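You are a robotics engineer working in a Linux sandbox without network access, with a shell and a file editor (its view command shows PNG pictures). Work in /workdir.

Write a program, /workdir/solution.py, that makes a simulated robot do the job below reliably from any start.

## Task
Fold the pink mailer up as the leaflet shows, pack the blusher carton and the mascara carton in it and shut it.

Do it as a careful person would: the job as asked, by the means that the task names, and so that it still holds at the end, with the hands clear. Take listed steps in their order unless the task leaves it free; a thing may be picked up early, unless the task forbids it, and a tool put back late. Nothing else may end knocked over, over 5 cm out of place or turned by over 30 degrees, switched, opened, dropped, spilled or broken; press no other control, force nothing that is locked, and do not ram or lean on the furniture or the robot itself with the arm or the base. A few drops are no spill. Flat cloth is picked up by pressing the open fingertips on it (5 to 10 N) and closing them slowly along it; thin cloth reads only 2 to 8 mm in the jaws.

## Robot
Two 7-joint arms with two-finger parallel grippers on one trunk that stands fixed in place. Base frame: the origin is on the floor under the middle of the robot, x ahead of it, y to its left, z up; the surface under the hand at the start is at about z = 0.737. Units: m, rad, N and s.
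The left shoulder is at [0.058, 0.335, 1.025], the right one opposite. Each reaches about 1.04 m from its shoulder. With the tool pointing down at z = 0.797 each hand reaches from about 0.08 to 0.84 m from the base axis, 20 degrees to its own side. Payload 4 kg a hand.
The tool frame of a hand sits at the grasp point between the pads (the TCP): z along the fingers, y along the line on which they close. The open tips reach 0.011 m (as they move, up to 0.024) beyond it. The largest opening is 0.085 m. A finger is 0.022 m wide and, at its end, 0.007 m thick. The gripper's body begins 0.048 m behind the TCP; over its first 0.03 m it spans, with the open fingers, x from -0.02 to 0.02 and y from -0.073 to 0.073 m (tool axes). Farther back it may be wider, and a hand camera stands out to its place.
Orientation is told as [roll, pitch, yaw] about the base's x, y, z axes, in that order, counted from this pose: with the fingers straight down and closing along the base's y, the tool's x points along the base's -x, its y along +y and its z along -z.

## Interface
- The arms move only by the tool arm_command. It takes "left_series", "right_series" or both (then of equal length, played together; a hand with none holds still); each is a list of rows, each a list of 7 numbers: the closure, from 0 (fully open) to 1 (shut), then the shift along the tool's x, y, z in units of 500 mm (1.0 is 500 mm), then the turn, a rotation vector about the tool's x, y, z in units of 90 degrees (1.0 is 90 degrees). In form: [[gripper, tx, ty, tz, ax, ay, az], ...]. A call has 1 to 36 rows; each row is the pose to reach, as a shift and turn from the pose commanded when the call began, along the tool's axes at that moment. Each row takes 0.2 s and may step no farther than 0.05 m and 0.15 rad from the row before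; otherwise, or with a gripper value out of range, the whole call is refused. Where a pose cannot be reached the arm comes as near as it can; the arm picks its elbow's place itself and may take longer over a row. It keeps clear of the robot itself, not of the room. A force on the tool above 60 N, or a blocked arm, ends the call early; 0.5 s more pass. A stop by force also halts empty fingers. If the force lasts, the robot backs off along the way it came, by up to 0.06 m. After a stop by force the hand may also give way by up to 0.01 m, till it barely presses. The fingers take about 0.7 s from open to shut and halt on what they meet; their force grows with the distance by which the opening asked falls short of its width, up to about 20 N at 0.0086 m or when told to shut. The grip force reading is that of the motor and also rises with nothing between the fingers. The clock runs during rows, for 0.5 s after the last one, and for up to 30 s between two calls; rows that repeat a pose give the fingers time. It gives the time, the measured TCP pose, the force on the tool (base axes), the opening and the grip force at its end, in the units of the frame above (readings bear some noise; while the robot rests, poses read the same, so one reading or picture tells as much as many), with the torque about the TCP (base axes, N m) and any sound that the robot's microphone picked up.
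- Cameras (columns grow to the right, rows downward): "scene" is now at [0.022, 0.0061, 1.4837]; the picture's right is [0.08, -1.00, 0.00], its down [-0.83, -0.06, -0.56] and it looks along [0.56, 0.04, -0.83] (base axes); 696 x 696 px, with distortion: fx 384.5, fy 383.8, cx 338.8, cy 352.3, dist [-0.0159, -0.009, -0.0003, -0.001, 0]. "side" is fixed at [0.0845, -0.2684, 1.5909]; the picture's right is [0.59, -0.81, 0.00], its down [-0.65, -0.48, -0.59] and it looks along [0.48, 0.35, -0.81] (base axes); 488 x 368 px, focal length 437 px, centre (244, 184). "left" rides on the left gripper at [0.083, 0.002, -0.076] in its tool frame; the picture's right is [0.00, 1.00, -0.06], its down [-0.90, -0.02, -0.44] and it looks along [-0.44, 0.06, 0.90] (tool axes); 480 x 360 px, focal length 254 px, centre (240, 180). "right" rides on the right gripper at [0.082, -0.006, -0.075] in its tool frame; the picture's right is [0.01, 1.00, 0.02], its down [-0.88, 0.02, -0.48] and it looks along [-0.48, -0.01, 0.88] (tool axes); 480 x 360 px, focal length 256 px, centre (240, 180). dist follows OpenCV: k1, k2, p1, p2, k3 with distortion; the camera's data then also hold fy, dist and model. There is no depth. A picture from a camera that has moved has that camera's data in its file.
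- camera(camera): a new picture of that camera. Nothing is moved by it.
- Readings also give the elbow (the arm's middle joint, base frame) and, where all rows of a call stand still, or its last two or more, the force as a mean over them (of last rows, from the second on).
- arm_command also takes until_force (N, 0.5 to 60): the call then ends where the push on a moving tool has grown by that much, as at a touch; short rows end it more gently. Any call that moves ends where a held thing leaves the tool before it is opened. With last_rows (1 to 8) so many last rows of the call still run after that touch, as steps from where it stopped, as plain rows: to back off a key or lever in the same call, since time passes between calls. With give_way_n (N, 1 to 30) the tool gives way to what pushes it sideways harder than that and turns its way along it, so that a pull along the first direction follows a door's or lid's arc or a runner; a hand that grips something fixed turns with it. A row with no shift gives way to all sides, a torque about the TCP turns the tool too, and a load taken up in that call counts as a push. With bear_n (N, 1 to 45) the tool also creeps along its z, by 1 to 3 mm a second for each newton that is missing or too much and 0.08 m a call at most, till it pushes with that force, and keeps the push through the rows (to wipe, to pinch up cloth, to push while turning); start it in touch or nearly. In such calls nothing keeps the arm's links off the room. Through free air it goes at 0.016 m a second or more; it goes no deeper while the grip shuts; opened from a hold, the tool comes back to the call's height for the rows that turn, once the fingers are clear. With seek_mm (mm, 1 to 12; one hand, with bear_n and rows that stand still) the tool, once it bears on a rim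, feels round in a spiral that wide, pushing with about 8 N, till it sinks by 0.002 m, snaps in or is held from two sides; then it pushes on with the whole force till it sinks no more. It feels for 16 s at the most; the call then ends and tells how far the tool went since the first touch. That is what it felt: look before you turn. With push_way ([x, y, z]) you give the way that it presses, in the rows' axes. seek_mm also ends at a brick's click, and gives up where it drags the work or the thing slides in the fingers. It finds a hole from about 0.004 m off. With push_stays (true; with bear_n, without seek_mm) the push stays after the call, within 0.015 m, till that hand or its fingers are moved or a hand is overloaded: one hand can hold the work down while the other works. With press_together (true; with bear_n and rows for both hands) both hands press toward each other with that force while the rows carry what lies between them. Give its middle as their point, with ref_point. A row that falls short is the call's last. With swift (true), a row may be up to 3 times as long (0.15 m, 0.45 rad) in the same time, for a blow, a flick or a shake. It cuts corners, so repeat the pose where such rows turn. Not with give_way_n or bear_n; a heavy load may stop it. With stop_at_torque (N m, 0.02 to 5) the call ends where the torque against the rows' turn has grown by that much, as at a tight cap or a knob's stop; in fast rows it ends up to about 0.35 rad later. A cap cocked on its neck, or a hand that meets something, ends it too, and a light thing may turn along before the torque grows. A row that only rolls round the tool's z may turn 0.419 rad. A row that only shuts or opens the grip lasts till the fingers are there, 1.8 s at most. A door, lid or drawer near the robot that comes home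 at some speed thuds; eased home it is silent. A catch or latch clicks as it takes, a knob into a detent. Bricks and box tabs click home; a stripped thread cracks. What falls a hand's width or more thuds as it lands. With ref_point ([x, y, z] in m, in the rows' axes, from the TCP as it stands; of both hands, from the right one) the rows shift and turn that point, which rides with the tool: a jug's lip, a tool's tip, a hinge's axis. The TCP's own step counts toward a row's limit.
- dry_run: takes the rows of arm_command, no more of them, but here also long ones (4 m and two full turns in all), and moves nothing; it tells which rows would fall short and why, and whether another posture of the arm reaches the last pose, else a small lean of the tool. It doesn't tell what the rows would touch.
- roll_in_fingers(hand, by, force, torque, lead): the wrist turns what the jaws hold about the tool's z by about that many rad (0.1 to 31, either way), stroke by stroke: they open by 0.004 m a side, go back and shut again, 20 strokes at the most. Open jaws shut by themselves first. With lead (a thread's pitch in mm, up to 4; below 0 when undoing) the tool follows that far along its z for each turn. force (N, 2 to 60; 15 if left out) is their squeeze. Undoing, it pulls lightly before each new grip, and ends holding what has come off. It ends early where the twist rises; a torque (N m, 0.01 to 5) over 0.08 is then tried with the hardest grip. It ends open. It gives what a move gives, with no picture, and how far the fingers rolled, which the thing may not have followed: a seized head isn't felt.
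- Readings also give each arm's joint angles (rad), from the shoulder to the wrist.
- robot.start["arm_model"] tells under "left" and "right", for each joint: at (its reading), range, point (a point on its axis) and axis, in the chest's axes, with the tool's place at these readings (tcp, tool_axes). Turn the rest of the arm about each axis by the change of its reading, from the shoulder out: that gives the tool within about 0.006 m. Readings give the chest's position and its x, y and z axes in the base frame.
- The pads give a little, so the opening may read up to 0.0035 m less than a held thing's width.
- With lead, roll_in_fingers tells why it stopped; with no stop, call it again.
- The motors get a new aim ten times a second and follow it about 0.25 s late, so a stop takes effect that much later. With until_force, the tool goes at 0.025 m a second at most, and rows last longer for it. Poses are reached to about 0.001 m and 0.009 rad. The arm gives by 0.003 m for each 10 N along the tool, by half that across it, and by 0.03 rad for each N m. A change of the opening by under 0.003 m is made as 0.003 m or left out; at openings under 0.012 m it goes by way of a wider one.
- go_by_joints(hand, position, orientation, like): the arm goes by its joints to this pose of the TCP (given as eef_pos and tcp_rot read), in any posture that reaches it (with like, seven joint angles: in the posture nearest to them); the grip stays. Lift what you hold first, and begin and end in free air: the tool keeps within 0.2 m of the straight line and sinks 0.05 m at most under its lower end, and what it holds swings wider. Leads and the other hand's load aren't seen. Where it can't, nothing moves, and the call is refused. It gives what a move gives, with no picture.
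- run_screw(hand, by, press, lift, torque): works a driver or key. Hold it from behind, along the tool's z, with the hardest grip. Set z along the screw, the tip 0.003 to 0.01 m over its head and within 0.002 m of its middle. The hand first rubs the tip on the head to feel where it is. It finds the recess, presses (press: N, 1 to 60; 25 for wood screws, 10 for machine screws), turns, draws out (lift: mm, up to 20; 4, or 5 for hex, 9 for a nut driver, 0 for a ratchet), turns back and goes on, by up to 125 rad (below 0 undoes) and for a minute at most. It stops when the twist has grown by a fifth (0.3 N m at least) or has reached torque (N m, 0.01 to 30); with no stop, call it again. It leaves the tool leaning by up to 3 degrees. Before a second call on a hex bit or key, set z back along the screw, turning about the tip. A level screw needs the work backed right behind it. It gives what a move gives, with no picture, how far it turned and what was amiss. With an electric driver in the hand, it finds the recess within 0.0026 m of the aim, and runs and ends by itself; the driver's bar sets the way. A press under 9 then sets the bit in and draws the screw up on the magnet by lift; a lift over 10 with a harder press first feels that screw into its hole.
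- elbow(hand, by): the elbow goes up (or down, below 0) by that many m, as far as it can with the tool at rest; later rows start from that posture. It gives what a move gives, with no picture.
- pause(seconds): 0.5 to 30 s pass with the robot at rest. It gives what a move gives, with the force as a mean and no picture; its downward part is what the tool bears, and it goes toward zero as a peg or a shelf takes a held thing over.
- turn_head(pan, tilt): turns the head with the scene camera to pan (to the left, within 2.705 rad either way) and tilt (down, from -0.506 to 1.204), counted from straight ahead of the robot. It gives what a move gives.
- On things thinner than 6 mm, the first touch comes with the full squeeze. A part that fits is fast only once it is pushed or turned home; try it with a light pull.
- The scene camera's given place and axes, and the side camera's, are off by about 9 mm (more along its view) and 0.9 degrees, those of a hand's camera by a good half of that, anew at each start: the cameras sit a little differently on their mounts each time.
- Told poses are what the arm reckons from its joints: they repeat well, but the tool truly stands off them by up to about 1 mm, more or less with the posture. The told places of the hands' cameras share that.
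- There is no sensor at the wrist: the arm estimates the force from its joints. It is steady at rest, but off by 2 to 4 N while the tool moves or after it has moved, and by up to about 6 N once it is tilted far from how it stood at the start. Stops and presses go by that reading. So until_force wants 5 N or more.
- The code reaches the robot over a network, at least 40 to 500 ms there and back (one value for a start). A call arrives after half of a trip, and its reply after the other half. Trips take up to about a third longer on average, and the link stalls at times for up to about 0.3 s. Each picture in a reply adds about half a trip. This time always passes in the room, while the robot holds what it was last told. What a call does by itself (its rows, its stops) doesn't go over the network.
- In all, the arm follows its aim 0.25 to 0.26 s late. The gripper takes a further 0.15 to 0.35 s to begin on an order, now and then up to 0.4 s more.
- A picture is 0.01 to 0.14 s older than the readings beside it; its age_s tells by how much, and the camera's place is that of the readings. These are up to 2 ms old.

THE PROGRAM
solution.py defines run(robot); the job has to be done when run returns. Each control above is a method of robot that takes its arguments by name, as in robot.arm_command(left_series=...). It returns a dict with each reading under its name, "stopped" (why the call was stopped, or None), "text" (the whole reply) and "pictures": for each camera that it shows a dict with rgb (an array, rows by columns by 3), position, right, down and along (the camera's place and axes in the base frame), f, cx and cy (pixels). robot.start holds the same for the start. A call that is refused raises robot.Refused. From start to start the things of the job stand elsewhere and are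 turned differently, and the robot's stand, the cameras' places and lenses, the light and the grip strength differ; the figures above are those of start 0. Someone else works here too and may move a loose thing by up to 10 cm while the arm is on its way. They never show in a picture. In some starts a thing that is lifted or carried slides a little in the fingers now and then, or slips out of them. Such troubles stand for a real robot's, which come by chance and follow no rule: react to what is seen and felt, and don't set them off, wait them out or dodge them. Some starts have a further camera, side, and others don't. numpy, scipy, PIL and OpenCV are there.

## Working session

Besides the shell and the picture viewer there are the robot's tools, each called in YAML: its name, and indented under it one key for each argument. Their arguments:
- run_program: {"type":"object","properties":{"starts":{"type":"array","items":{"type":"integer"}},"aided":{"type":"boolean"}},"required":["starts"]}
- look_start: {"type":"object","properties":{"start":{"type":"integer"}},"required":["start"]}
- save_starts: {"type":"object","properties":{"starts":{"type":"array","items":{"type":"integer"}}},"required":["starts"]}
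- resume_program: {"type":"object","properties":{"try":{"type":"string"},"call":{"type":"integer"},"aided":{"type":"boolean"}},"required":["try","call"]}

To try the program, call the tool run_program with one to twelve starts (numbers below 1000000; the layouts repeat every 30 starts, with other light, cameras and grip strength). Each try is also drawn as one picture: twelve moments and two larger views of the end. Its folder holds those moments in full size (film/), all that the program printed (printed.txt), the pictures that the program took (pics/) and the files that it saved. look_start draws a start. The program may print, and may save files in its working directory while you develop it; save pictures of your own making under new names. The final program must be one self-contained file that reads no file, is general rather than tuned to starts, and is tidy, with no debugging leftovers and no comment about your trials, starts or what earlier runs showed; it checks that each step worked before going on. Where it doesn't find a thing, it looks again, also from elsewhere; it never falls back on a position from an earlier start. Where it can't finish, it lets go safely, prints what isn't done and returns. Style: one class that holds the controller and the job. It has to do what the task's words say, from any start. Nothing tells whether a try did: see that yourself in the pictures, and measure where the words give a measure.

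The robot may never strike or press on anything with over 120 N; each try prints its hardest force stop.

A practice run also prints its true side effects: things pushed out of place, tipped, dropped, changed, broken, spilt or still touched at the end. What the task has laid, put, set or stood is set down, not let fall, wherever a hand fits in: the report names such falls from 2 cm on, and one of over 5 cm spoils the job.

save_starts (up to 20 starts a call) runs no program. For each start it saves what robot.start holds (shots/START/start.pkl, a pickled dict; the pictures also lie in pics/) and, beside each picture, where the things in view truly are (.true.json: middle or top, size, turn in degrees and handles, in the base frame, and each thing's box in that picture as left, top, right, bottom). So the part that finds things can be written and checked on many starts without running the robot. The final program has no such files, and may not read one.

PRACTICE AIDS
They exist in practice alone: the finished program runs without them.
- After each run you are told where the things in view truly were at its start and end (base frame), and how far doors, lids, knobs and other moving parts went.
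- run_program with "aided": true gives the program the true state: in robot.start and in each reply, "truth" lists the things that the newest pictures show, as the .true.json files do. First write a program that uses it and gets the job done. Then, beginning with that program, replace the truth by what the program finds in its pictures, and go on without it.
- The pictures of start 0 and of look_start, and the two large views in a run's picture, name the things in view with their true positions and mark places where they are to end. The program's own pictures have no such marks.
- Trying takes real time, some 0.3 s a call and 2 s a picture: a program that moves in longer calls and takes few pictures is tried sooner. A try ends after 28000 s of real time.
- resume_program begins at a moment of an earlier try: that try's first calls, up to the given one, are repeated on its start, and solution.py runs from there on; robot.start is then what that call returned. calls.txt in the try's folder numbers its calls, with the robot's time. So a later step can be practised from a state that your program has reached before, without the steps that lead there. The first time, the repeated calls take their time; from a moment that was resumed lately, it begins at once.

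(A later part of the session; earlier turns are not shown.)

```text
truly, parts that move: pink mailer right lid wing turns from 90 (shut) to 0 (open) degrees: 0 at the start, -5.1 to 161 on the way, 93.3 at the end; pink mailer right back ear turns from 90 (shut) to 0 (open) degrees: 0 at the start, -49.3 to 149.7 on the way, 89.5 at the end; pink mailer lid turns from 90 (shut) to 0 (open) degrees: -0 at the start, -62.2 to 91.5 on the way, 91.4 at the end; pink mailer back wall turns from 90 (shut) to 0 (open) degrees: -0 at the start, -0 to 152.2 on the way, 89.8 at the end; pink mailer tuck flap turns from 90 (shut) to 0 (open) degrees: -0 at the start, -0 to 114.1 on the way, 88.1 at the end; pink mailer right outer wall turns from 90 (shut) to 0 (open) degrees: -0 at the start, -0 to 90.5 on the way, 89.6 at the end; pink mailer right wall top turns from 90 (shut) to 0 (open) degrees: -0 at the start, -0 to 99.3 on the way, 94.1 at the end; pink mailer right inner wall turns from 90 (shut) to 0 (open) degrees: -0 at the start, -0 to 108.2 on the way, 85.2 at the end
The mailer is folded, packed and shut.

start 23: the program ran to its end; ended at 753 s after 342 calls; force stops 0; side effects: none; picture: runs/048_start23/film.png
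truly, at the start (base frame, m): pink mailer middle [0.374, 0.041, 0.738], turned -73.0 degrees; blusher carton middle [0.525, -0.304, 0.745], turned -93.0 degrees; pink mailer inside top [0.378, 0.042, 0.74], turned -73.0 degrees; mascara carton middle [0.478, 0.322, 0.746], turned 12.0 degrees; pink mailer left lid wing middle [0.503, 0.184, 0.738], turned to 0.0 degrees (shut 90.0, open 0.0); pink mailer left back ear middle [0.421, 0.167, 0.738], turned to 0.0 degrees (shut 90.0, open 0.0); pink mailer lid middle [0.532, 0.088, 0.738], turned to -0.0 degrees (shut 90.0, open 0.0); pink mailer tuck flap middle [0.606, 0.11, 0.738], turned to -0.0 degrees (shut 90.0, open 0.0); pink mailer back wall middle [0.454, 0.064, 0.738], turned to -0.0 degrees (shut 90.0, open 0.0); pink mailer right inner wall middle [0.428, -0.14, 0.738], turned to -0.0 degrees (shut 90.0, open 0.0); pink mailer left outer wall middle [0.339, 0.156, 0.738], turned to -0.0 degrees (shut 90.0, open 0.0); pink mailer right wall top middle [0.419, -0.108, 0.738], turned to -0.0 degrees (shut 90.0, open 0.0); pink mailer left wall top middle [0.329, 0.189, 0.738], turned to -0.0 degrees (shut 90.0, open 0.0); pink mailer right outer wall middle [0.409, -0.074, 0.738], turned to -0.0 degrees (shut 90.0, open 0.0); pink mailer left inner wall middle [0.32, 0.221, 0.738], turned to -0.0 degrees (shut 90.0, open 0.0); pink mailer right back ear middle [0.483, -0.039, 0.738], turned to 0.0 degrees (shut 90.0, open 0.0)
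truly, at the end (base frame, m): pink mailer middle [0.405, 0.053, 0.738], turned -85.0 degrees; blusher carton middle [0.396, 0.053, 0.748], turned -84.0 degrees; pink mailer inside top [0.409, 0.053, 0.74], turned -85.0 degrees; mascara carton middle [0.44, 0.058, 0.749], turned 96.0 degrees; pink mailer left wall top middle [0.397, 0.138, 0.801], turned to 92.1 degrees (shut 90.0, open 0.0); pink mailer right wall top middle [0.413, -0.032, 0.801], turned to 94.2 degrees (shut 90.0, open 0.0); pink mailer left outer wall middle [0.397, 0.141, 0.77], turned to 89.6 degrees (shut 90.0, open 0.0); pink mailer left lid wing middle [0.4, 0.129, 0.776], turned to 91.2 degrees (shut 90.0, open 0.0); pink mailer left back ear middle [0.425, 0.14, 0.768], turned to 89.5 degrees (shut 90.0, open 0.0); pink mailer right outer wall middle [0.414, -0.035, 0.77], turned to 89.6 degrees (shut 90.0, open 0.0); pink mailer left inner wall middle [0.398, 0.134, 0.77], turned to 87.2 degrees (shut 90.0, open 0.0); pink mailer right lid wing middle [0.414, -0.022, 0.776], turned to 93.3 degrees (shut 90.0, open 0.0); pink mailer right front ear middle [0.384, -0.035, 0.769], turned to 89.4 degrees (shut 90.0, open 0.0); pink mailer right inner wall middle [0.413, -0.028, 0.77], turned to 85.1 degrees (shut 90.0, open 0.0); pink mailer left front ear middle [0.368, 0.135, 0.769], turned to 89.4 degrees (shut 90.0, open 0.0); pink mailer right back ear middle [0.442, -0.029, 0.768], turned to 89.5 degrees (shut 90.0, open 0.0)
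truly, parts that move: pink mailer left lid wing turns from 90 (shut) to 0 (open) degrees: 0 at the start, -1.3 to 158.7 on the way, 91.2 at the end; pink mailer left back ear turns from 90 (shut) to 0 (open) degrees: 0 at the start, -50 to 147.1 on the way, 89.5 at the end; pink mailer lid turns from 90 (shut) to 0 (open) degrees: -0 at the start, -62.2 to 91.5 on the way, 91.5 at the end; pink mailer tuck flap turns from 90 (shut) to 0 (open) degrees: -0 at the start, -0 to 113 on the way, 88.1 at the end; pink mailer back wall turns from 90 (shut) to 0 (open) degrees: -0 at the start, -0 to 152.4 on the way, 90.3 at the end; pink mailer right inner wall turns from 90 (shut) to 0 (open) degrees: -0 at the start, -0 to 106.7 on the way, 85.1 at the end; pink mailer left outer wall turns from 90 (shut) to 0 (open) degrees: -0 at the start, -0 to 90.4 on the way, 89.6 at the end; pink mailer right wall top turns from 90 (shut) to 0 (open) degrees: -0 at the start, -0 to 99.2 on the way, 94.2 at the end
Setback: the mascara is no longer where it was seen.
The mailer is folded, packed and shut.

start 24: the program ran to its end; ended at 693 s after 367 calls; force stops 0; side effects: none; picture: runs/048_start24/film.png
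truly, at the start (base frame, m): pink mailer middle [0.455, -0.078, 0.737], turned -95.0 degrees; blusher carton middle [0.659, -0.324, 0.744], turned -41.0 degrees; pink mailer inside top [0.459, -0.078, 0.738], turned -95.0 degrees; mascara carton middle [0.604, 0.374, 0.744], turned 90.0 degrees; pink mailer left inner wall middle [0.472, 0.11, 0.737], turned to -0.0 degrees (shut 90.0, open 0.0); pink mailer left wall top middle [0.469, 0.076, 0.737], turned to -0.0 degrees (shut 90.0, open 0.0); pink mailer left outer wall middle [0.466, 0.041, 0.737], turned to -0.0 degrees (shut 90.0, open 0.0); pink mailer left back ear middle [0.546, 0.021, 0.737], turned to 0.0 degrees (shut 90.0, open 0.0); pink mailer left front ear middle [0.384, 0.037, 0.737], turned to -0.0 degrees (shut 90.0, open 0.0); pink mailer left lid wing middle [0.628, 0.006, 0.737], turned to 0.0 degrees (shut 90.0, open 0.0); pink mailer right outer wall middle [0.443, -0.198, 0.737], turned to -0.0 degrees (shut 90.0, open 0.0); pink mailer right wall top middle [0.44, -0.232, 0.737], turned to -0.0 degrees (shut 90.0, open 0.0); pink mailer right front ear middle [0.363, -0.177, 0.737], turned to -0.0 degrees (shut 90.0, open 0.0); ribbed beaker middle [0.422, 0.463, 0.81], turned 79.0 degrees; pink mailer right inner wall middle [0.437, -0.266, 0.737], turned to -0.0 degrees (shut 90.0, open 0.0); pink mailer right back ear middle [0.526, -0.193, 0.737], turned to 0.0 degrees (shut 90.0, open 0.0)
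truly, at the end (base frame, m): pink mailer middle [0.483, -0.04, 0.737], turned -89.0 degrees; pink mailer inside top [0.487, -0.04, 0.738], turned -89.0 degrees; mascara carton middle [0.519, -0.041, 0.747], turned 91.0 degrees; pink mailer right wall top middle [0.484, -0.125, 0.799], turned to 93.7 degrees (shut 90.0, open 0.0); pink mailer left wall top middle [0.482, 0.045, 0.799], turned to 93.1 degrees (shut 90.0, open 0.0); pink mailer right outer wall middle [0.484, -0.128, 0.768], turned to 89.6 degrees (shut 90.0, open 0.0); pink mailer right lid wing middle [0.485, -0.117, 0.774], turned to 90.8 degrees (shut 90.0, open 0.0); pink mailer right inner wall middle [0.484, -0.121, 0.769], turned to 85.6 degrees (shut 90.0, open 0.0); pink mailer right front ear middle [0.455, -0.125, 0.767], turned to 89.4 degrees (shut 90.0, open 0.0); pink mailer right back ear middle [0.512, -0.125, 0.766], turned to 89.5 degrees (shut 90.0, open 0.0); pink mailer left outer wall middle [0.482, 0.049, 0.768], turned to 89.6 degrees (shut 90.0, open 0.0); pink mailer left lid wing middle [0.484, 0.036, 0.774], turned to 92.0 degrees (shut 90.0, open 0.0); pink mailer left inner wall middle [0.482, 0.041, 0.769], turned to 86.2 degrees (shut 90.0, open 0.0); pink mailer left back ear middle [0.51, 0.046, 0.766], turned to 89.5 degrees (shut 90.0, open 0.0); pink mailer left front ear middle [0.453, 0.045, 0.767], turned to 89.4 degrees (shut 90.0, open 0.0); pink mailer lid middle [0.483, -0.04, 0.797], turned to 91.5 degrees (shut 90.0, open 0.0)
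truly, parts that move: pink mailer left inner wall turns from 90 (shut) to 0 (open) degrees: -0 at the start, -0 to 108.4 on the way, 86.2 at the end; pink mailer left wall top turns from 90 (shut) to 0 (open) degrees: -0 at the start, -0 to 98 on the way, 93.1 at the end; pink mailer left outer wall turns from 90 (shut) to 0 (open) degrees: -0 at the start, -0 to 90.5 on the way, 89.6 at the end; pink mailer left back ear turns from 90 (shut) to 0 (open) degrees: 0 at the start, -49.7 to 149.8 on the way, 89.5 at the end; pink mailer left front ear turns from 90 (shut) to 0 (open) degrees: -0 at the start, -28.4 to 147.8 on the way, 89.4 at the end; pink mailer left lid wing turns from 90 (shut) to 0 (open) degrees: 0 at the start, 0 to 159.5 on the way, 92 at the end; pink mailer right outer wall turns from 90 (shut) to 0 (open) degrees: -0 at the start, -0 to 90.4 on the way, 89.6 at the end; pink mailer right wall top turns from 90 (shut) to 0 (open) degrees: -0 at the start, -0 to 98.7 on the way, 93.7 at the end
Setback: the carton slipped out of the fingers.
The mailer is folded, packed and shut.

start 25: the program ran to its end; ended at 666 s after 339 calls; force stops 0; side effects: none; picture: runs/048_start25/film.png
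truly, at the start (base frame, m): pink mailer middle [0.492, -0.005, 0.736], turned -95.0 degrees; blusher carton middle [0.611, -0.306, 0.743], turned -105.0 degrees; pink mailer inside top [0.496, -0.005, 0.737], turned -95.0 degrees; mascara carton middle [0.662, 0.336, 0.743], turned 136.0 degrees; pink mailer left inner wall middle [0.506, 0.183, 0.736], turned to -0.0 degrees (shut 90.0, open 0.0); pink mailer right inner wall middle [0.477, -0.193, 0.736], turned to -0.0 degrees (shut 90.0, open 0.0); pink mailer right wall top middle [0.479, -0.16, 0.736], turned to -0.0 degrees (shut 90.0, open 0.0); pink mailer right outer wall middle [0.482, -0.125, 0.736], turned to -0.0 degrees (shut 90.0, open 0.0); pink mailer left wall top middle [0.504, 0.149, 0.736], turned to -0.0 degrees (shut 90.0, open 0.0); pink mailer right back ear middle [0.564, -0.119, 0.736], turned to 0.0 degrees (shut 90.0, open 0.0); pink mailer right front ear middle [0.402, -0.106, 0.736], turned to -0.0 degrees (shut 90.0, open 0.0); pink mailer left outer wall middle [0.501, 0.114, 0.736], turned to -0.0 degrees (shut 90.0, open 0.0); pink mailer left back ear middle [0.581, 0.096, 0.736], turned to 0.0 degrees (shut 90.0, open 0.0); pink mailer right lid wing middle [0.648, -0.118, 0.736], turned to 0.0 degrees (shut 90.0, open 0.0); pink mailer left front ear middle [0.419, 0.108, 0.736], turned to -0.0 degrees (shut 90.0, open 0.0); pink mailer back wall middle [0.575, -0.012, 0.736], turned to -0.0 degrees (shut 90.0, open 0.0)
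truly, at the end (base frame, m): pink mailer middle [0.53, -0.01, 0.736], turned -90.0 degrees; blusher carton middle [0.522, -0.01, 0.746], turned -90.0 degrees; pink mailer inside top [0.534, -0.01, 0.737], turned -90.0 degrees; mascara carton middle [0.565, -0.011, 0.746], turned 90.0 degrees; pink mailer right wall top middle [0.531, -0.095, 0.798], turned to 94.2 degrees (shut 90.0, open 0.0); pink mailer left wall top middle [0.53, 0.075, 0.798], turned to 92.8 degrees (shut 90.0, open 0.0); pink mailer right outer wall middle [0.531, -0.098, 0.767], turned to 89.6 degrees (shut 90.0, open 0.0); pink mailer right lid wing middle [0.532, -0.086, 0.773], turned to 92.2 degrees (shut 90.0, open 0.0); pink mailer right inner wall middle [0.531, -0.091, 0.767], turned to 85.1 degrees (shut 90.0, open 0.0); pink mailer right front ear middle [0.501, -0.095, 0.766], turned to 89.4 degrees (shut 90.0, open 0.0); pink mailer right back ear middle [0.559, -0.095, 0.765], turned to 89.5 degrees (shut 90.0, open 0.0); pink mailer left outer wall middle [0.53, 0.079, 0.767], turned to 89.6 degrees (shut 90.0, open 0.0); pink mailer left lid wing middle [0.531, 0.067, 0.773], turned to 91.1 degrees (shut 90.0, open 0.0); pink mailer left inner wall middle [0.53, 0.071, 0.768], turned to 86.5 degrees (shut 90.0, open 0.0); pink mailer left back ear middle [0.558, 0.075, 0.765], turned to 89.5 degrees (shut 90.0, open 0.0); pink mailer left front ear middle [0.5, 0.075, 0.766], turned to 89.4 degrees (shut 90.0, open 0.0)
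truly, parts that move: pink mailer left inner wall turns from 90 (shut) to 0 (open) degrees: -0 at the start, -0 to 110.1 on the way, 86.5 at the end; pink mailer right inner wall turns from 90 (shut) to 0 (open) degrees: -0 at the start, -0 to 110.7 on the way, 85.1 at the end; pink mailer right wall top turns from 90 (shut) to 0 (open) degrees: -0 at the start, -0 to 98.8 on the way, 94.2 at the end; pink mailer right outer wall turns from 90 (shut) to 0 (open) degrees: -0 at the start, -0 to 90.4 on the way, 89.6 at the end; pink mailer left wall top turns from 90 (shut) to 0 (open) degrees: -0 at the start, -0 to 97.6 on the way, 92.8 at the end; pink mailer right back ear turns from 90 (shut) to 0 (open) degrees: 0 at the start, -51.3 to 149.4 on the way, 89.5 at the end; pink mailer right front ear turns from 90 (shut) to 0 (open) degrees: -0 at the start, -27.9 to 151.7 on the way, 89.4 at the end; pink mailer left outer wall turns from 90 (shut) to 0 (open) degrees: -0 at the start, -0 to 90.5 on the way, 89.6 at the end
The mailer is folded, packed and shut.

start 26: the program ran to its end; ended at 529 s after 180 calls; force stops 0; side effects: none; picture: runs/048_start26/film.png
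truly, at the start (base frame, m): pink mailer middle [0.584, 0.0, 0.735], turned -74.0 degrees; blusher carton middle [0.645, -0.292, 0.743], turned -68.0 degrees; pink mailer inside top [0.588, 0.001, 0.737], turned -74.0 degrees; mascara carton middle [0.783, 0.303, 0.743], turned -95.0 degrees; pink mailer right front ear middle [0.535, -0.126, 0.735], turned to -0.0 degrees (shut 90.0, open 0.0); pink mailer front wall middle [0.504, -0.023, 0.735], turned to 0.0 degrees (shut 90.0, open 0.0); pink mailer right wall top middle [0.627, -0.149, 0.735], turned to -0.0 degrees (shut 90.0, open 0.0); pink mailer right outer wall middle [0.617, -0.116, 0.735], turned to -0.0 degrees (shut 90.0, open 0.0); pink mailer right inner wall middle [0.636, -0.182, 0.735], turned to -0.0 degrees (shut 90.0, open 0.0); pink mailer left front ear middle [0.476, 0.08, 0.735], turned to -0.0 degrees (shut 90.0, open 0.0)
truly, at the end (base frame, m): pink mailer middle [0.542, 0.014, 0.736], turned -89.0 degrees; blusher carton middle [0.645, -0.292, 0.743], turned -68.0 degrees; pink mailer inside top [0.546, 0.014, 0.737], turned -89.0 degrees; mascara carton middle [0.783, 0.303, 0.743], turned -95.0 degrees; pink mailer left lid wing middle [0.628, 0.115, 0.84], turned to 0.1 degrees (shut 90.0, open 0.0); pink mailer right lid wing middle [0.63, -0.085, 0.84], turned to 0.0 degrees (shut 90.0, open 0.0); pink mailer right inner wall middle [0.544, -0.175, 0.736], turned to -0.0 degrees (shut 90.0, open 0.0); pink mailer left inner wall middle [0.539, 0.203, 0.736], turned to -0.0 degrees (shut 90.0, open 0.0); pink mailer right wall top middle [0.543, -0.141, 0.736], turned to 0.3 degrees (shut 90.0, open 0.0); pink mailer left wall top middle [0.54, 0.169, 0.736], turned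 to 0.3 degrees (shut 90.0, open 0.0); pink mailer left back ear middle [0.606, 0.12, 0.764], turned to -27.8 degrees (shut 90.0, open 0.0); pink mailer right back ear middle [0.609, -0.09, 0.764], turned to -27.8 degrees (shut 90.0, open 0.0); pink mailer right outer wall middle [0.543, -0.106, 0.735], turned to -0.0 degrees (shut 90.0, open 0.0); pink mailer left outer wall middle [0.54, 0.134, 0.735], turned to -0.0 degrees (shut 90.0, open 0.0); pink mailer right front ear middle [0.461, -0.094, 0.736], turned to 0.0 degrees (shut 90.0, open 0.0); pink mailer left front ear middle [0.459, 0.121, 0.736], turned to 0.0 degrees (shut 90.0, open 0.0)
truly, parts that move: pink mailer right front ear turns from 90 (shut) to 0 (open) degrees: -0 at the start, -0 to -0 on the way, 0 at the end; pink mailer front wall turns from 90 (shut) to 0 (open) degrees: 0 at the start, 0 to 3.4 on the way, 0.3 at the end; pink mailer right wall top turns from 90 (shut) to 0 (open) degrees: -0 at the start, -0 to 0.4 on the way, 0.3 at the end; pink mailer right outer wall turns from 90 (shut) to 0 (open) degrees: -0 at the start, -0 to 0.1 on the way, -0 at the end; pink mailer right inner wall turns from 90 (shut) to 0 (open) degrees: -0 at the start, -0 to -0 on the way, -0 at the end; pink mailer left front ear turns from 90 (shut) to 0 (open) degrees: -0 at the start, -0 to -0 on the way, 0 at the end; pink mailer left inner wall turns from 90 (shut) to 0 (open) degrees: -0 at the start, -0 to -0 on the way, -0 at the end; pink mailer left wall top turns from 90 (shut) to 0 (open) degrees: -0 at the start, -0 to 0.3 on the way, 0.3 at the end
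Setback: the fold did not take.
Setback: the fold did not take.
Setback: the fold did not take.
Setback: the fold did not take.
Setback: the fold did not take.
Setback: the fold did not take.
Stopped: the fold did not take. Not done: fold up the front wall, fold in the left ears, fold in the right ears, lock the left side wall, lock the right side wall, fold the left wing, fold the right wing, fold the flap, pack the mascara, pack the blusher, shut the lid.

start 27: the program ran to its end; ended at 711 s after 353 calls; force stops 0; side effects: none; picture: runs/048_start27/film.png
truly, at the start (base frame, m): pink mailer middle [0.42, -0.083, 0.745], turned -62.0 degrees; blusher carton middle [0.532, -0.401, 0.751], turned -93.0 degrees; pink mailer inside top [0.423, -0.081, 0.746], turned -62.0 degrees; mascara carton middle [0.556, 0.235, 0.752], turned 11.0 degrees; pink mailer left lid wing middle [0.517, 0.083, 0.745], turned to 0.0 degrees (shut 90.0, open 0.0); pink mailer right inner wall middle [0.509, -0.249, 0.745], turned to -0.0 degrees (shut 90.0, open 0.0); pink mailer left back ear middle [0.441, 0.051, 0.745], turned to 0.0 degrees (shut 90.0, open 0.0); pink mailer right wall top middle [0.493, -0.219, 0.745], turned to -0.0 degrees (shut 90.0, open 0.0); pink mailer lid middle [0.564, -0.005, 0.745], turned to -0.0 degrees (shut 90.0, open 0.0); pink mailer tuck flap middle [0.633, 0.032, 0.745], turned to -0.0 degrees (shut 90.0, open 0.0); pink mailer right outer wall middle [0.476, -0.188, 0.745], turned to -0.0 degrees (shut 90.0, open 0.0); pink mailer right front ear middle [0.399, -0.216, 0.745], turned to -0.0 degrees (shut 90.0, open 0.0); pink mailer back wall middle [0.493, -0.043, 0.745], turned to -0.0 degrees (shut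 90.0, open 0.0); pink mailer left wall top middle [0.346, 0.054, 0.745], turned to -0.0 degrees (shut 90.0, open 0.0); pink mailer left outer wall middle [0.363, 0.023, 0.745], turned to -0.0 degrees (shut 90.0, open 0.0); pink mailer left inner wall middle [0.33, 0.084, 0.745], turned to -0.0 degrees (shut 90.0, open 0.0)
truly, at the end (base frame, m): pink mailer middle [0.433, -0.031, 0.745], turned -90.0 degrees; blusher carton middle [0.532, -0.401, 0.751], turned -93.0 degrees; pink mailer inside top [0.437, -0.031, 0.746], turned -90.0 degrees; mascara carton middle [0.556, 0.235, 0.752], turned 11.0 degrees; pink mailer right lid wing middle [0.492, -0.107, 0.862], turned to 93.1 degrees (shut 90.0, open 0.0); pink mailer left lid wing middle [0.493, 0.045, 0.862], turned to 91.3 degrees (shut 90.0, open 0.0); pink mailer left wall top middle [0.433, 0.054, 0.807], turned to 92.2 degrees (shut 90.0, open 0.0); pink mailer right wall top middle [0.432, -0.116, 0.807], turned to 93.6 degrees (shut 90.0, open 0.0); pink mailer left outer wall middle [0.433, 0.058, 0.776], turned to 89.6 degrees (shut 90.0, open 0.0); pink mailer right outer wall middle [0.432, -0.119, 0.776], turned to 89.6 degrees (shut 90.0, open 0.0); pink mailer left inner wall middle [0.433, 0.051, 0.777], turned to 87.2 degrees (shut 90.0, open 0.0); pink mailer right inner wall middle [0.432, -0.112, 0.777], turned to 85.7 degrees (shut 90.0, open 0.0); pink mailer left front ear middle [0.405, 0.054, 0.774], turned to 89.5 degrees (shut 90.0, open 0.0); pink mailer left back ear middle [0.462, 0.054, 0.775], turned to 89.4 degrees (shut 90.0, open 0.0); pink mailer right back ear middle [0.461, -0.116, 0.775], turned to 89.4 degrees (shut 90.0, open 0.0); pink mailer right front ear middle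 [0.403, -0.116, 0.774], turned to 89.5 degrees (shut 90.0, open 0.0)
truly, parts that move: pink mailer left lid wing turns from 90 (shut) to 0 (open) degrees: 0 at the start, 0 to 156.4 on the way, 91.3 at the end; pink mailer right inner wall turns from 90 (shut) to 0 (open) degrees: -0 at the start, -0 to 109.5 on the way, 85.7 at the end; pink mailer left back ear turns from 90 (shut) to 0 (open) degrees: 0 at the start, -53.3 to 146.5 on the way, 89.4 at the end; pink mailer right wall top turns from 90 (shut) to 0 (open) degrees: -0 at the start, -0 to 99 on the way, 93.6 at the end; pink mailer lid turns from 90 (shut) to 0 (open) degrees: -0 at the start, -63.1 to 6 on the way, -33 at the end; pink mailer tuck flap turns from 90 (shut) to 0 (open) degrees: -0 at the start, -0 to 87.8 on the way, 46.7 at the end; pink mailer right outer wall turns from 90 (shut) to 0 (open) degrees: -0 at the start, -0 to 90.4 on the way, 89.6 at the end; pink mailer right front ear turns from 90 (shut) to 0 (open) degrees: -0 at the start, -51.3 to 149 on the way, 89.5 at the end
Setback: the mascara is no longer where it was seen.
Setback: the mascara is no longer where it was seen.
Setback: the mascara is no longer where it was seen.
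Setback: the mascara is no longer where it was seen.
Setback: the mascara is no longer where it was seen.
Setback: the mascara is no longer where it was seen.
Stopped: the mascara is no longer where it was seen. Not done: pack the mascara, pack the blusher, shut the lid.

start 28: the program ran to its end; ended at 770 s after 388 calls; force stops 0; side effects: none; picture: runs/048_start28/film.png
truly, at the start (base frame, m): pink mailer middle [0.559, 0.044, 0.739], turned -85.0 degrees; blusher carton middle [0.701, -0.285, 0.747], turned -143.0 degrees; pink mailer inside top [0.563, 0.044, 0.741], turned -85.0 degrees; mascara carton middle [0.695, 0.311, 0.747], turned -141.0 degrees; pink mailer left inner wall middle [0.542, 0.232, 0.739], turned to -0.0 degrees (shut 90.0, open 0.0); pink mailer left wall top middle [0.545, 0.198, 0.739], turned to -0.0 degrees (shut 90.0, open 0.0); pink mailer left outer wall middle [0.548, 0.163, 0.739], turned to -0.0 degrees (shut 90.0, open 0.0); pink mailer left front ear middle [0.468, 0.144, 0.739], turned to -0.0 degrees (shut 90.0, open 0.0); pink mailer right inner wall middle [0.575, -0.144, 0.739], turned to -0.0 degrees (shut 90.0, open 0.0); pink mailer right wall top middle [0.572, -0.11, 0.739], turned to -0.0 degrees (shut 90.0, open 0.0); pink mailer left back ear middle [0.631, 0.158, 0.739], turned to 0.0 degrees (shut 90.0, open 0.0); pink mailer right front ear middle [0.487, -0.07, 0.739], turned to -0.0 degrees (shut 90.0, open 0.0); pink mailer right outer wall middle [0.569, -0.076, 0.739], turned to -0.0 degrees (shut 90.0, open 0.0); pink mailer front wall middle [0.476, 0.037, 0.739], turned to 0.0 degrees (shut 90.0, open 0.0); pink mailer back wall middle [0.642, 0.051, 0.739],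 turned to -0.0 degrees (shut 90.0, open 0.0); pink mailer left lid wing middle [0.714, 0.158, 0.739], turned to 0.0 degrees (shut 90.0, open 0.0)
truly, at the end (base frame, m): pink mailer middle [0.546, 0.044, 0.739], turned -87.0 degrees; blusher carton middle [0.535, 0.043, 0.75], turned -87.0 degrees; pink mailer inside top [0.55, 0.044, 0.741], turned -87.0 degrees; mascara carton middle [0.582, 0.044, 0.75], turned -87.0 degrees; pink mailer left wall top middle [0.543, 0.129, 0.802], turned to 91.6 degrees (shut 90.0, open 0.0); pink mailer right wall top middle [0.55, -0.042, 0.802], turned to 94.0 degrees (shut 90.0, open 0.0); pink mailer right outer wall middle [0.55, -0.045, 0.771], turned to 89.6 degrees (shut 90.0, open 0.0); pink mailer left outer wall middle [0.543, 0.132, 0.771], turned to 89.6 degrees (shut 90.0, open 0.0); pink mailer right lid wing middle [0.551, -0.033, 0.777], turned to 91.5 degrees (shut 90.0, open 0.0); pink mailer left lid wing middle [0.545, 0.119, 0.777], turned to 92.8 degrees (shut 90.0, open 0.0); pink mailer right inner wall middle [0.55, -0.038, 0.771], turned to 85.3 degrees (shut 90.0, open 0.0); pink mailer left inner wall middle [0.543, 0.125, 0.772], turned to 87.8 degrees (shut 90.0, open 0.0); pink mailer right front ear middle [0.521, -0.043, 0.77], turned to 89.4 degrees (shut 90.0, open 0.0); pink mailer left back ear middle [0.571, 0.13, 0.769], turned to 89.5 degrees (shut 90.0, open 0.0); pink mailer right back ear middle [0.578, -0.04, 0.769], turned to 89.5 degrees (shut 90.0, open 0.0); pink mailer left front ear middle [0.513, 0.127, 0.77], turned to 89.4 degrees (shut 90.0, open 0.0)
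truly, parts that move: pink mailer left inner wall turns from 90 (shut) to 0 (open) degrees: -0 at the start, -0 to 117.5 on the way, 87.8 at the end; pink mailer left wall top turns from 90 (shut) to 0 (open) degrees: -0 at the start, -0 to 98.9 on the way, 91.6 at the end; pink mailer left outer wall turns from 90 (shut) to 0 (open) degrees: -0 at the start, -0 to 90.4 on the way, 89.6 at the end; pink mailer left front ear turns from 90 (shut) to 0 (open) degrees: -0 at the start, -27.9 to 152.5 on the way, 89.4 at the end; pink mailer right inner wall turns from 90 (shut) to 0 (open) degrees: -0 at the start, -0 to 117 on the way, 85.3 at the end; pink mailer right wall top turns from 90 (shut) to 0 (open) degrees: -0 at the start, -0 to 99.4 on the way, 94 at the end; pink mailer left back ear turns from 90 (shut) to 0 (open) degrees: 0 at the start, -49.2 to 148.2 on the way, 89.5 at the end; pink mailer right front ear turns from 90 (shut) to 0 (open) degrees: -0 at the start, -27.9 to 150.8 on the way, 89.4 at the end
Setback: the fold did not take.
Setback: the fold did not take.
The mailer is folded, packed and shut.

start 29: the program ran to its end; ended at 688 s after 333 calls; force stops 0; side effects: none; picture: runs/048_start29/film.png
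truly, at the start (base frame, m): pink mailer middle [0.389, 0.017, 0.743], turned -69.0 degrees; blusher carton middle [0.506, -0.312, 0.751], turned -106.0 degrees; pink mailer inside top [0.392, 0.018, 0.745], turned -69.0 degrees; mascara carton middle [0.539, 0.295, 0.751], turned -118.0 degrees; pink mailer left lid wing middle [0.507, 0.169, 0.743], turned to 0.0 degrees (shut 90.0, open 0.0); pink mailer left back ear middle [0.427, 0.146, 0.743], turned to 0.0 degrees (shut 90.0, open 0.0); pink mailer lid middle [0.542, 0.075, 0.743], turned to -0.0 degrees (shut 90.0, open 0.0); pink mailer tuck flap middle [0.615, 0.103, 0.743], turned to -0.0 degrees (shut 90.0, open 0.0); pink mailer left wall top middle [0.334, 0.161, 0.743], turned to -0.0 degrees (shut 90.0, open 0.0); pink mailer left inner wall middle [0.322, 0.193, 0.743], turned to -0.0 degrees (shut 90.0, open 0.0); pink mailer left outer wall middle [0.346, 0.129, 0.743], turned to -0.0 degrees (shut 90.0, open 0.0); pink mailer back wall middle [0.466, 0.046, 0.743], turned to -0.0 degrees (shut 90.0, open 0.0); pink mailer right inner wall middle [0.456, -0.16, 0.743], turned to -0.0 degrees (shut 90.0, open 0.0); pink mailer right wall top middle [0.444, -0.128, 0.743], turned to -0.0 degrees (shut 90.0, open 0.0); pink mailer right outer wall middle [0.431, -0.096, 0.743], turned to -0.0 degrees (shut 90.0, open 0.0); pink mailer right front ear middle [0.35, -0.113, 0.743], turned to -0.0 degrees (shut 90.0, open 0.0)
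truly, at the end (base frame, m): pink mailer middle [0.414, 0.052, 0.743], turned -88.0 degrees; blusher carton middle [0.402, 0.052, 0.754], turned -87.0 degrees; pink mailer inside top [0.418, 0.053, 0.745], turned -88.0 degrees; mascara carton middle [0.448, 0.053, 0.754], turned -87.0 degrees; pink mailer left wall top middle [0.41, 0.138, 0.806], turned to 92.4 degrees (shut 90.0, open 0.0); pink mailer right wall top middle [0.417, -0.033, 0.806], turned to 94.2 degrees (shut 90.0, open 0.0); pink mailer left outer wall middle [0.41, 0.141, 0.775], turned to 89.6 degrees (shut 90.0, open 0.0); pink mailer left lid wing middle [0.412, 0.128, 0.781], turned to 93.2 degrees (shut 90.0, open 0.0); pink mailer left inner wall middle [0.41, 0.134, 0.776], turned to 86.9 degrees (shut 90.0, open 0.0); pink mailer left back ear middle [0.439, 0.139, 0.773], turned to 89.5 degrees (shut 90.0, open 0.0); pink mailer left front ear middle [0.381, 0.136, 0.774], turned to 89.4 degrees (shut 90.0, open 0.0); pink mailer right outer wall middle [0.417, -0.036, 0.775], turned to 89.6 degrees (shut 90.0, open 0.0); pink mailer right lid wing middle [0.418, -0.023, 0.781], turned to 93.0 degrees (shut 90.0, open 0.0); pink mailer right inner wall middle [0.417, -0.029, 0.775], turned to 85.2 degrees (shut 90.0, open 0.0); pink mailer right front ear middle [0.388, -0.034, 0.774], turned to 89.4 degrees (shut 90.0, open 0.0); pink mailer right back ear middle [0.446, -0.031, 0.773], turned to 89.5 degrees (shut 90.0, open 0.0)
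truly, parts that move: pink mailer left lid wing turns from 90 (shut) to 0 (open) degrees: 0 at the start, -0.7 to 160.8 on the way, 93.2 at the end; pink mailer left back ear turns from 90 (shut) to 0 (open) degrees: 0 at the start, -50 to 153.1 on the way, 89.5 at the end; pink mailer lid turns from 90 (shut) to 0 (open) degrees: -0 at the start, -63 to 91.5 on the way, 91.5 at the end; pink mailer tuck flap turns from 90 (shut) to 0 (open) degrees: -0 at the start, -0 to 110.6 on the way, 88.1 at the end; pink mailer left wall top turns from 90 (shut) to 0 (open) degrees: -0 at the start, -0 to 98.2 on the way, 92.4 at the end; pink mailer left inner wall turns from 90 (shut) to 0 (open) degrees: -0 at the start, -0 to 109.4 on the way, 86.9 at the end; pink mailer left outer wall turns from 90 (shut) to 0 (open) degrees: -0 at the start, -0 to 90.4 on the way, 89.6 at the end; pink mailer back wall turns from 90 (shut) to 0 (open) degrees: -0 at the start, -0 to 152.4 on the way, 91.2 at the end
The mailer is folded, packed and shut.
```

```bash
cd /workdir; ls; ls runs | tail -14; cat src/g_pack.py
```

```text
__pycache__
dev
last.sh
mk.sh
pics
runs
shots
solution.py
src
start0
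tr.sh
v
047_start16
047_start2
047_start65
047_start8
048_start20
048_start21
048_start22
048_start23
048_start24
048_start25
048_start26
048_start27
048_start28
048_start29
    # ---------------------------------------------------------------- packing

    def over_carton(self, hand, name, height, gap):
        """The pose over a carton in which the jaws close across the mascara or along the blusher."""
        carton = self.cartons[name]
        origin, axes = self.box_frame(hand)
        along = axes.T @ yawed(carton["yaw"])[:, 0]
        spin = np.degrees(np.arctan2(along[1], along[0])) + (0 if name == "mascara" else 90)
        return pose(axes.T @ (vec(carton["x"], carton["y"], carton["z"] + height) - origin),
                    tool(spin=(spin + 14) % 180 - 14), gap)

    def pick_carton(self, hand, name):
        if not self.is_inside(name):
            self.move(hand, self.over_carton(hand, name, 130, OPEN), self.over_carton(hand, name, 70, OPEN))
            if not self.see_carton(name, [hand]) or \
                    np.linalg.norm(self.over_carton(hand, name, 70, OPEN)[0] - self.aimed(hand)[0]) > 25:
                raise RuntimeError(f"the {name} is no longer where it was seen")
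        span = self.cartons[name]["width" if name == "mascara" else "length"]
        wide = min(OPEN, span + (12 if self.is_inside(name) else 30))
        self.move(hand, *[self.over_carton(hand, name, 70, wide)] * 2)
        if not self.move(hand, self.over_carton(hand, name, GRIP_HEIGHT + tip_reach(span) - tip_reach(wide), wide),
                         step=5, until_force=8):
            raise RuntimeError(f"the fingers met something on their way down to the {name}")
        for gap in np.arange(span + 3, span - 10, -3.05):
            if self.set_gap(hand, gap) > gap + 2:
                return
        raise RuntimeError(f"the fingers missed the {name}")

    def carry(self, hand, *path):
        if not self.move(hand, *path, step=22, carrying=True):
            raise RuntimeError("the carton slipped out of the fingers")

    def set_down(self, hand, goal, short=0):
        """Lowers the held carton short of its goal, slides it there and lets go, unless it lands too high."""
        landing = shifted(goal, -short)
        self.move(hand, shifted(landing, z=min(24, self.aimed(hand)[0][2] - goal[0][2])), landing,
                  step=5, until_force=8, carrying=True)
        if self.reached(hand)[0][2] > goal[0][2] + 9:
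            return False
        self.move(hand, shifted(self.aimed(hand), short), step=4)
        self.set_gap(hand, min(OPEN, self.measured(hand)[2] + 8))
        self.move(hand, shifted(self.aimed(hand), z=25), step=8)
        self.move(hand, shifted(self.aimed(hand), z=60))
        return True

    def place_carton(self, hand, name, u):
        """Sets the held carton down in the mailer, or back on the table if it does not go in."""
        goal = pose((u, 0, GRIP_HEIGHT + 3), tool(spin=90 if name == "mascara" else 0), self.aimed(hand)[2])
        beside = shifted(goal, -30 - u, 195, 12)
        way_in = [beside, shifted(beside, z=66), shifted(goal, -30 - u, 0, 78), shifted(goal, z=72)]
        if self.is_inside(name):
            self.carry(hand, shifted(self.aimed(hand), z=22), shifted(goal, z=22))
        else:
            self.carry(hand, shifted(self.aimed(hand), z=15), *way_in)
        if not self.set_down(hand, goal, 0 if name == "mascara" else 9):
            self.carry(hand, *way_in[::-1])
            self.set_down(hand, shifted(beside, 30, 0, -15))
            raise RuntimeError(f"the {name} did not go down into the mailer")

    def push_back(self, hand, start, end):
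        """Pushes what lies in the box towards the back wall with the sides of both fingers."""
        pusher = pose((start - 11, 0, 7), tool(), 50)
        self.hold_wall_top(OTHER[hand])
        self.move(hand, shifted(pusher, z=85), shifted(pusher, z=30))
        if self.move(hand, pusher, step=5, until_force=8):
            self.move(hand, shifted(pusher, end - start), step=5)
        self.move(hand, shifted(self.aimed(hand), -4, 0, 4), shifted(self.aimed(hand), -8, 0, 85))

    def pack(self, name):
        """The mascara goes along the back wall and the blusher before it, clear of the flap's way."""
        hand = self.find_carton(name)
        if self.tries >= TRIES - 2 and self.is_inside(name):
            return
        u, limit = (0, -18) if name == "mascara" else (-8, -43)
        if not self.lies_behind(name, limit):
            self.pick_carton(hand, name)
            self.confirm_box()
            self.place_carton(hand, name, u)
            self.look_into_box(hand, name)
        if name == "mascara" and self.lies_behind(name, limit):
            limit = 15
            self.push_back(hand, max(self.carton_corners(name)[:, 0].min() - 12, -26), 23)
            self.look_into_box(hand, name)
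        if not self.lies_behind(name, limit):
            raise RuntimeError(f"the {name} does not lie in its place")
```

```bash
cd /workdir; cat src/e_look.py; ls runs/048_start27 runs/048_start27/pics | tail -40; cat runs/048_start27/printed.txt
```

```text
    def lift_hands(self):
        """Takes both hands up to where they hide nothing on the table."""
        self.follow({hand: [self.to_box(hand, (MIRROR[hand] @ READY, TOOL_DOWN, OPEN))] for hand in HANDS})

    def ready_arms(self):
        """Lifts the hands clear of everything and brings both arms into their working posture."""
        self.follow({hand: [shifted(self.aimed(hand), z=max(0, READY[2] - self.aim[hand][0][2]))] for hand in HANDS})
        for hand in HANDS:
            self.call("go_by_joints", hand=hand, position=(MIRROR[hand] @ READY / 1000).tolist(),
                      orientation=[0.0, 0.0, 0.0], like=POSTURE)
            self.adopt_measured()

    # ---------------------------------------------------------------- looking

    def state(self):
        return {**self.mounts, **self.box}

    def believe(self, state):
        self.mounts = {key: state[key] for key in self.mounts}
        self.box = {key: state[key] for key in self.box}

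    def view(self, camera):
        view = dict(self.call("camera", camera=camera)["pictures"][camera], camera=camera)
        hands = {hand: (*self.measured(hand), vec(*self.readings[hand + "_elbow"]) * 1000) for hand in HANDS}
        view["clear"] = clear_of_hands(view, self.mounts, hands)
        return view

    def survey(self):
        """Finds the flat mailer, calibrates the cameras on it and feels the table's height."""
        self.ready_arms()
        if self.tries:
            self.call("turn_head", pan=(0.0, 0.3, -0.3)[(self.tries - 1) % 3], tilt=1.0)
        views = [self.view(camera) for camera in CAMERAS]
        state, share = calibrate(views, locate_box(views[0], self.state()))
        if share < 0.6:
            raise RuntimeError("the mailer is not in sight")
        self.believe({**self.state(), "x": state["x"], "y": state["y"], "yaw": 0.0})
        for station in (pose((0, 130, 200), tool(), 0), pose((40, 200, 170), tool(30, 0, 90), 0),
                        self.watch_pose("left")):
            self.move_both(station)
            views += [self.view(hand) for hand in HANDS]
        state, share = calibrate(views, state)
        if share < 0.8:
            raise RuntimeError("the views of the mailer do not agree")
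        self.believe(state)
        for name in CARTONS:
            self.cartons[name] = measure_carton(views[0], state, name)
        self.press_blank()
        state["z"] += np.mean([self.reached(hand)[0][2] for hand in HANDS]) - 2.6
        self.believe(fit(views, box_faces, state, {**PLACE, **MOUNTS}, (4, 3, 3))[0])
        self.confirm_box()
        self.choose_workplace()
        self.drag(HANDS)

    def look(self, folds=None):
        """Updates the mailer's place and folds; where it is not found, looks for it anew and from higher up."""
        folds = folds or {}
        for _ in range(2):
            views = [self.view(camera) for camera in CAMERAS]
            state, share = track_box(views, self.state(), folds)
            for guess in (folds, {}):
                if share < 0.75:
                    found = locate_box(views[0], {**self.state(), **guess})
                    anew = track_box(views, {**self.state(), **{key: found[key] for key in PLACE}}, folds)
                    state, share = max((state, share), anew, key=lambda result: result[1])
            if share > 0.6:
                return self.believe(state)
            self.lift_hands()
        raise RuntimeError("the mailer is not recognised")

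    def confirm_box(self):
        """Checks just before a touch that the mailer still lies where it was seen."""
        view, state = self.view("scene"), self.state()
        mark_pink(view, state)
        found, share = fit([view], box_faces, state, {"x": 6, "y": 6, "yaw": 3}, (9, 6, 4, 3))
        moved = np.linalg.norm([found[key] - state[key] for key in PLACE])
        if (share < 0.5 or moved > 7) and self.tries < TRIES - 2:
            raise RuntimeError("the mailer is no longer where it was seen")

    def see_carton(self, name, cameras, inside=False):
        floor = {**self.state(), "z": self.box["z"] + 3 * inside}
        for camera in cameras:
            view = self.view(camera)
            view["clear"] &= clear_of_box(view, self.state(), inside)
            self.cartons[name] = measure_carton(view, floor, name, inside)
            if self.cartons[name]:
                return True
        return False

    def look_into_box(self, hand, name):
        above = pose((0, 0, 140), tool(), 60)
        if self.aimed(hand)[0][1] > 80:
            self.move(hand, shifted(above, -35, 170, 45), shifted(above, -35, 0, 35))
        self.move(hand, above)
        return self.see_carton(name, (hand, "scene"), inside=True)

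    def find_carton(self, name):
        """Looks for a carton, after a setback also in the mailer, and returns the hand that is nearer to it."""
        if self.tries and self.look_into_box(self.near_hand(), name):
            return self.near_hand()
        self.lift_hands()
        if not self.see_carton(name, CAMERAS if self.tries < 2 else CAMERAS[::-1]):
            raise RuntimeError(f"the {name} is not in sight")
        return "left" if self.cartons[name]["y"] > self.box["y"] else "right"

    def carton_corners(self, name):
        origin, axes = self.box_frame("left")
        return ((carton_faces(self.cartons[name])[0] - origin) @ axes)[:, :2]

    def is_inside(self, name):
        return (abs(self.carton_corners(name).mean(0)) < (52, 88)).all()

    def lies_behind(self, name, u):
        """Whether a carton lies in the mailer behind a line and out of the way of the lid's wings."""
        if self.cartons[name] is None:
            return False
        corners = self.carton_corners(name)
        return self.is_inside(name) and corners[:, 0].min() > u and abs(corners[:, 1]).max() < 69

    def near_hand(self):
        return "left" if self.box["y"] > 0 else "right"

348_scene.json
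348_scene.png
350_right.json
350_right.png
352_left.json
352_left.png
354_scene.json
354_scene.png
355_left.json
355_left.png
356_right.json
356_right.png
359_right.json
359_right.png
360_scene.json
360_scene.png
362_right.json
362_right.png
364_left.json
364_left.png
366_scene.json
366_scene.png
367_left.json
367_left.png
368_right.json
368_right.png
371_right.json
371_right.png
372_scene.json
372_scene.png
374_right.json
374_right.png
376_left.json
376_left.png
378_scene.json
378_scene.png
379_left.json
379_left.png
380_right.json
380_right.png
Setback: the mascara is no longer where it was seen.
Setback: the mascara is no longer where it was seen.
Setback: the mascara is no longer where it was seen.
Setback: the mascara is no longer where it was seen.
Setback: the mascara is no longer where it was seen.
Setback: the mascara is no longer where it was seen.
Stopped: the mascara is no longer where it was seen. Not done: pack the mascara, pack the blusher, shut the lid.
```

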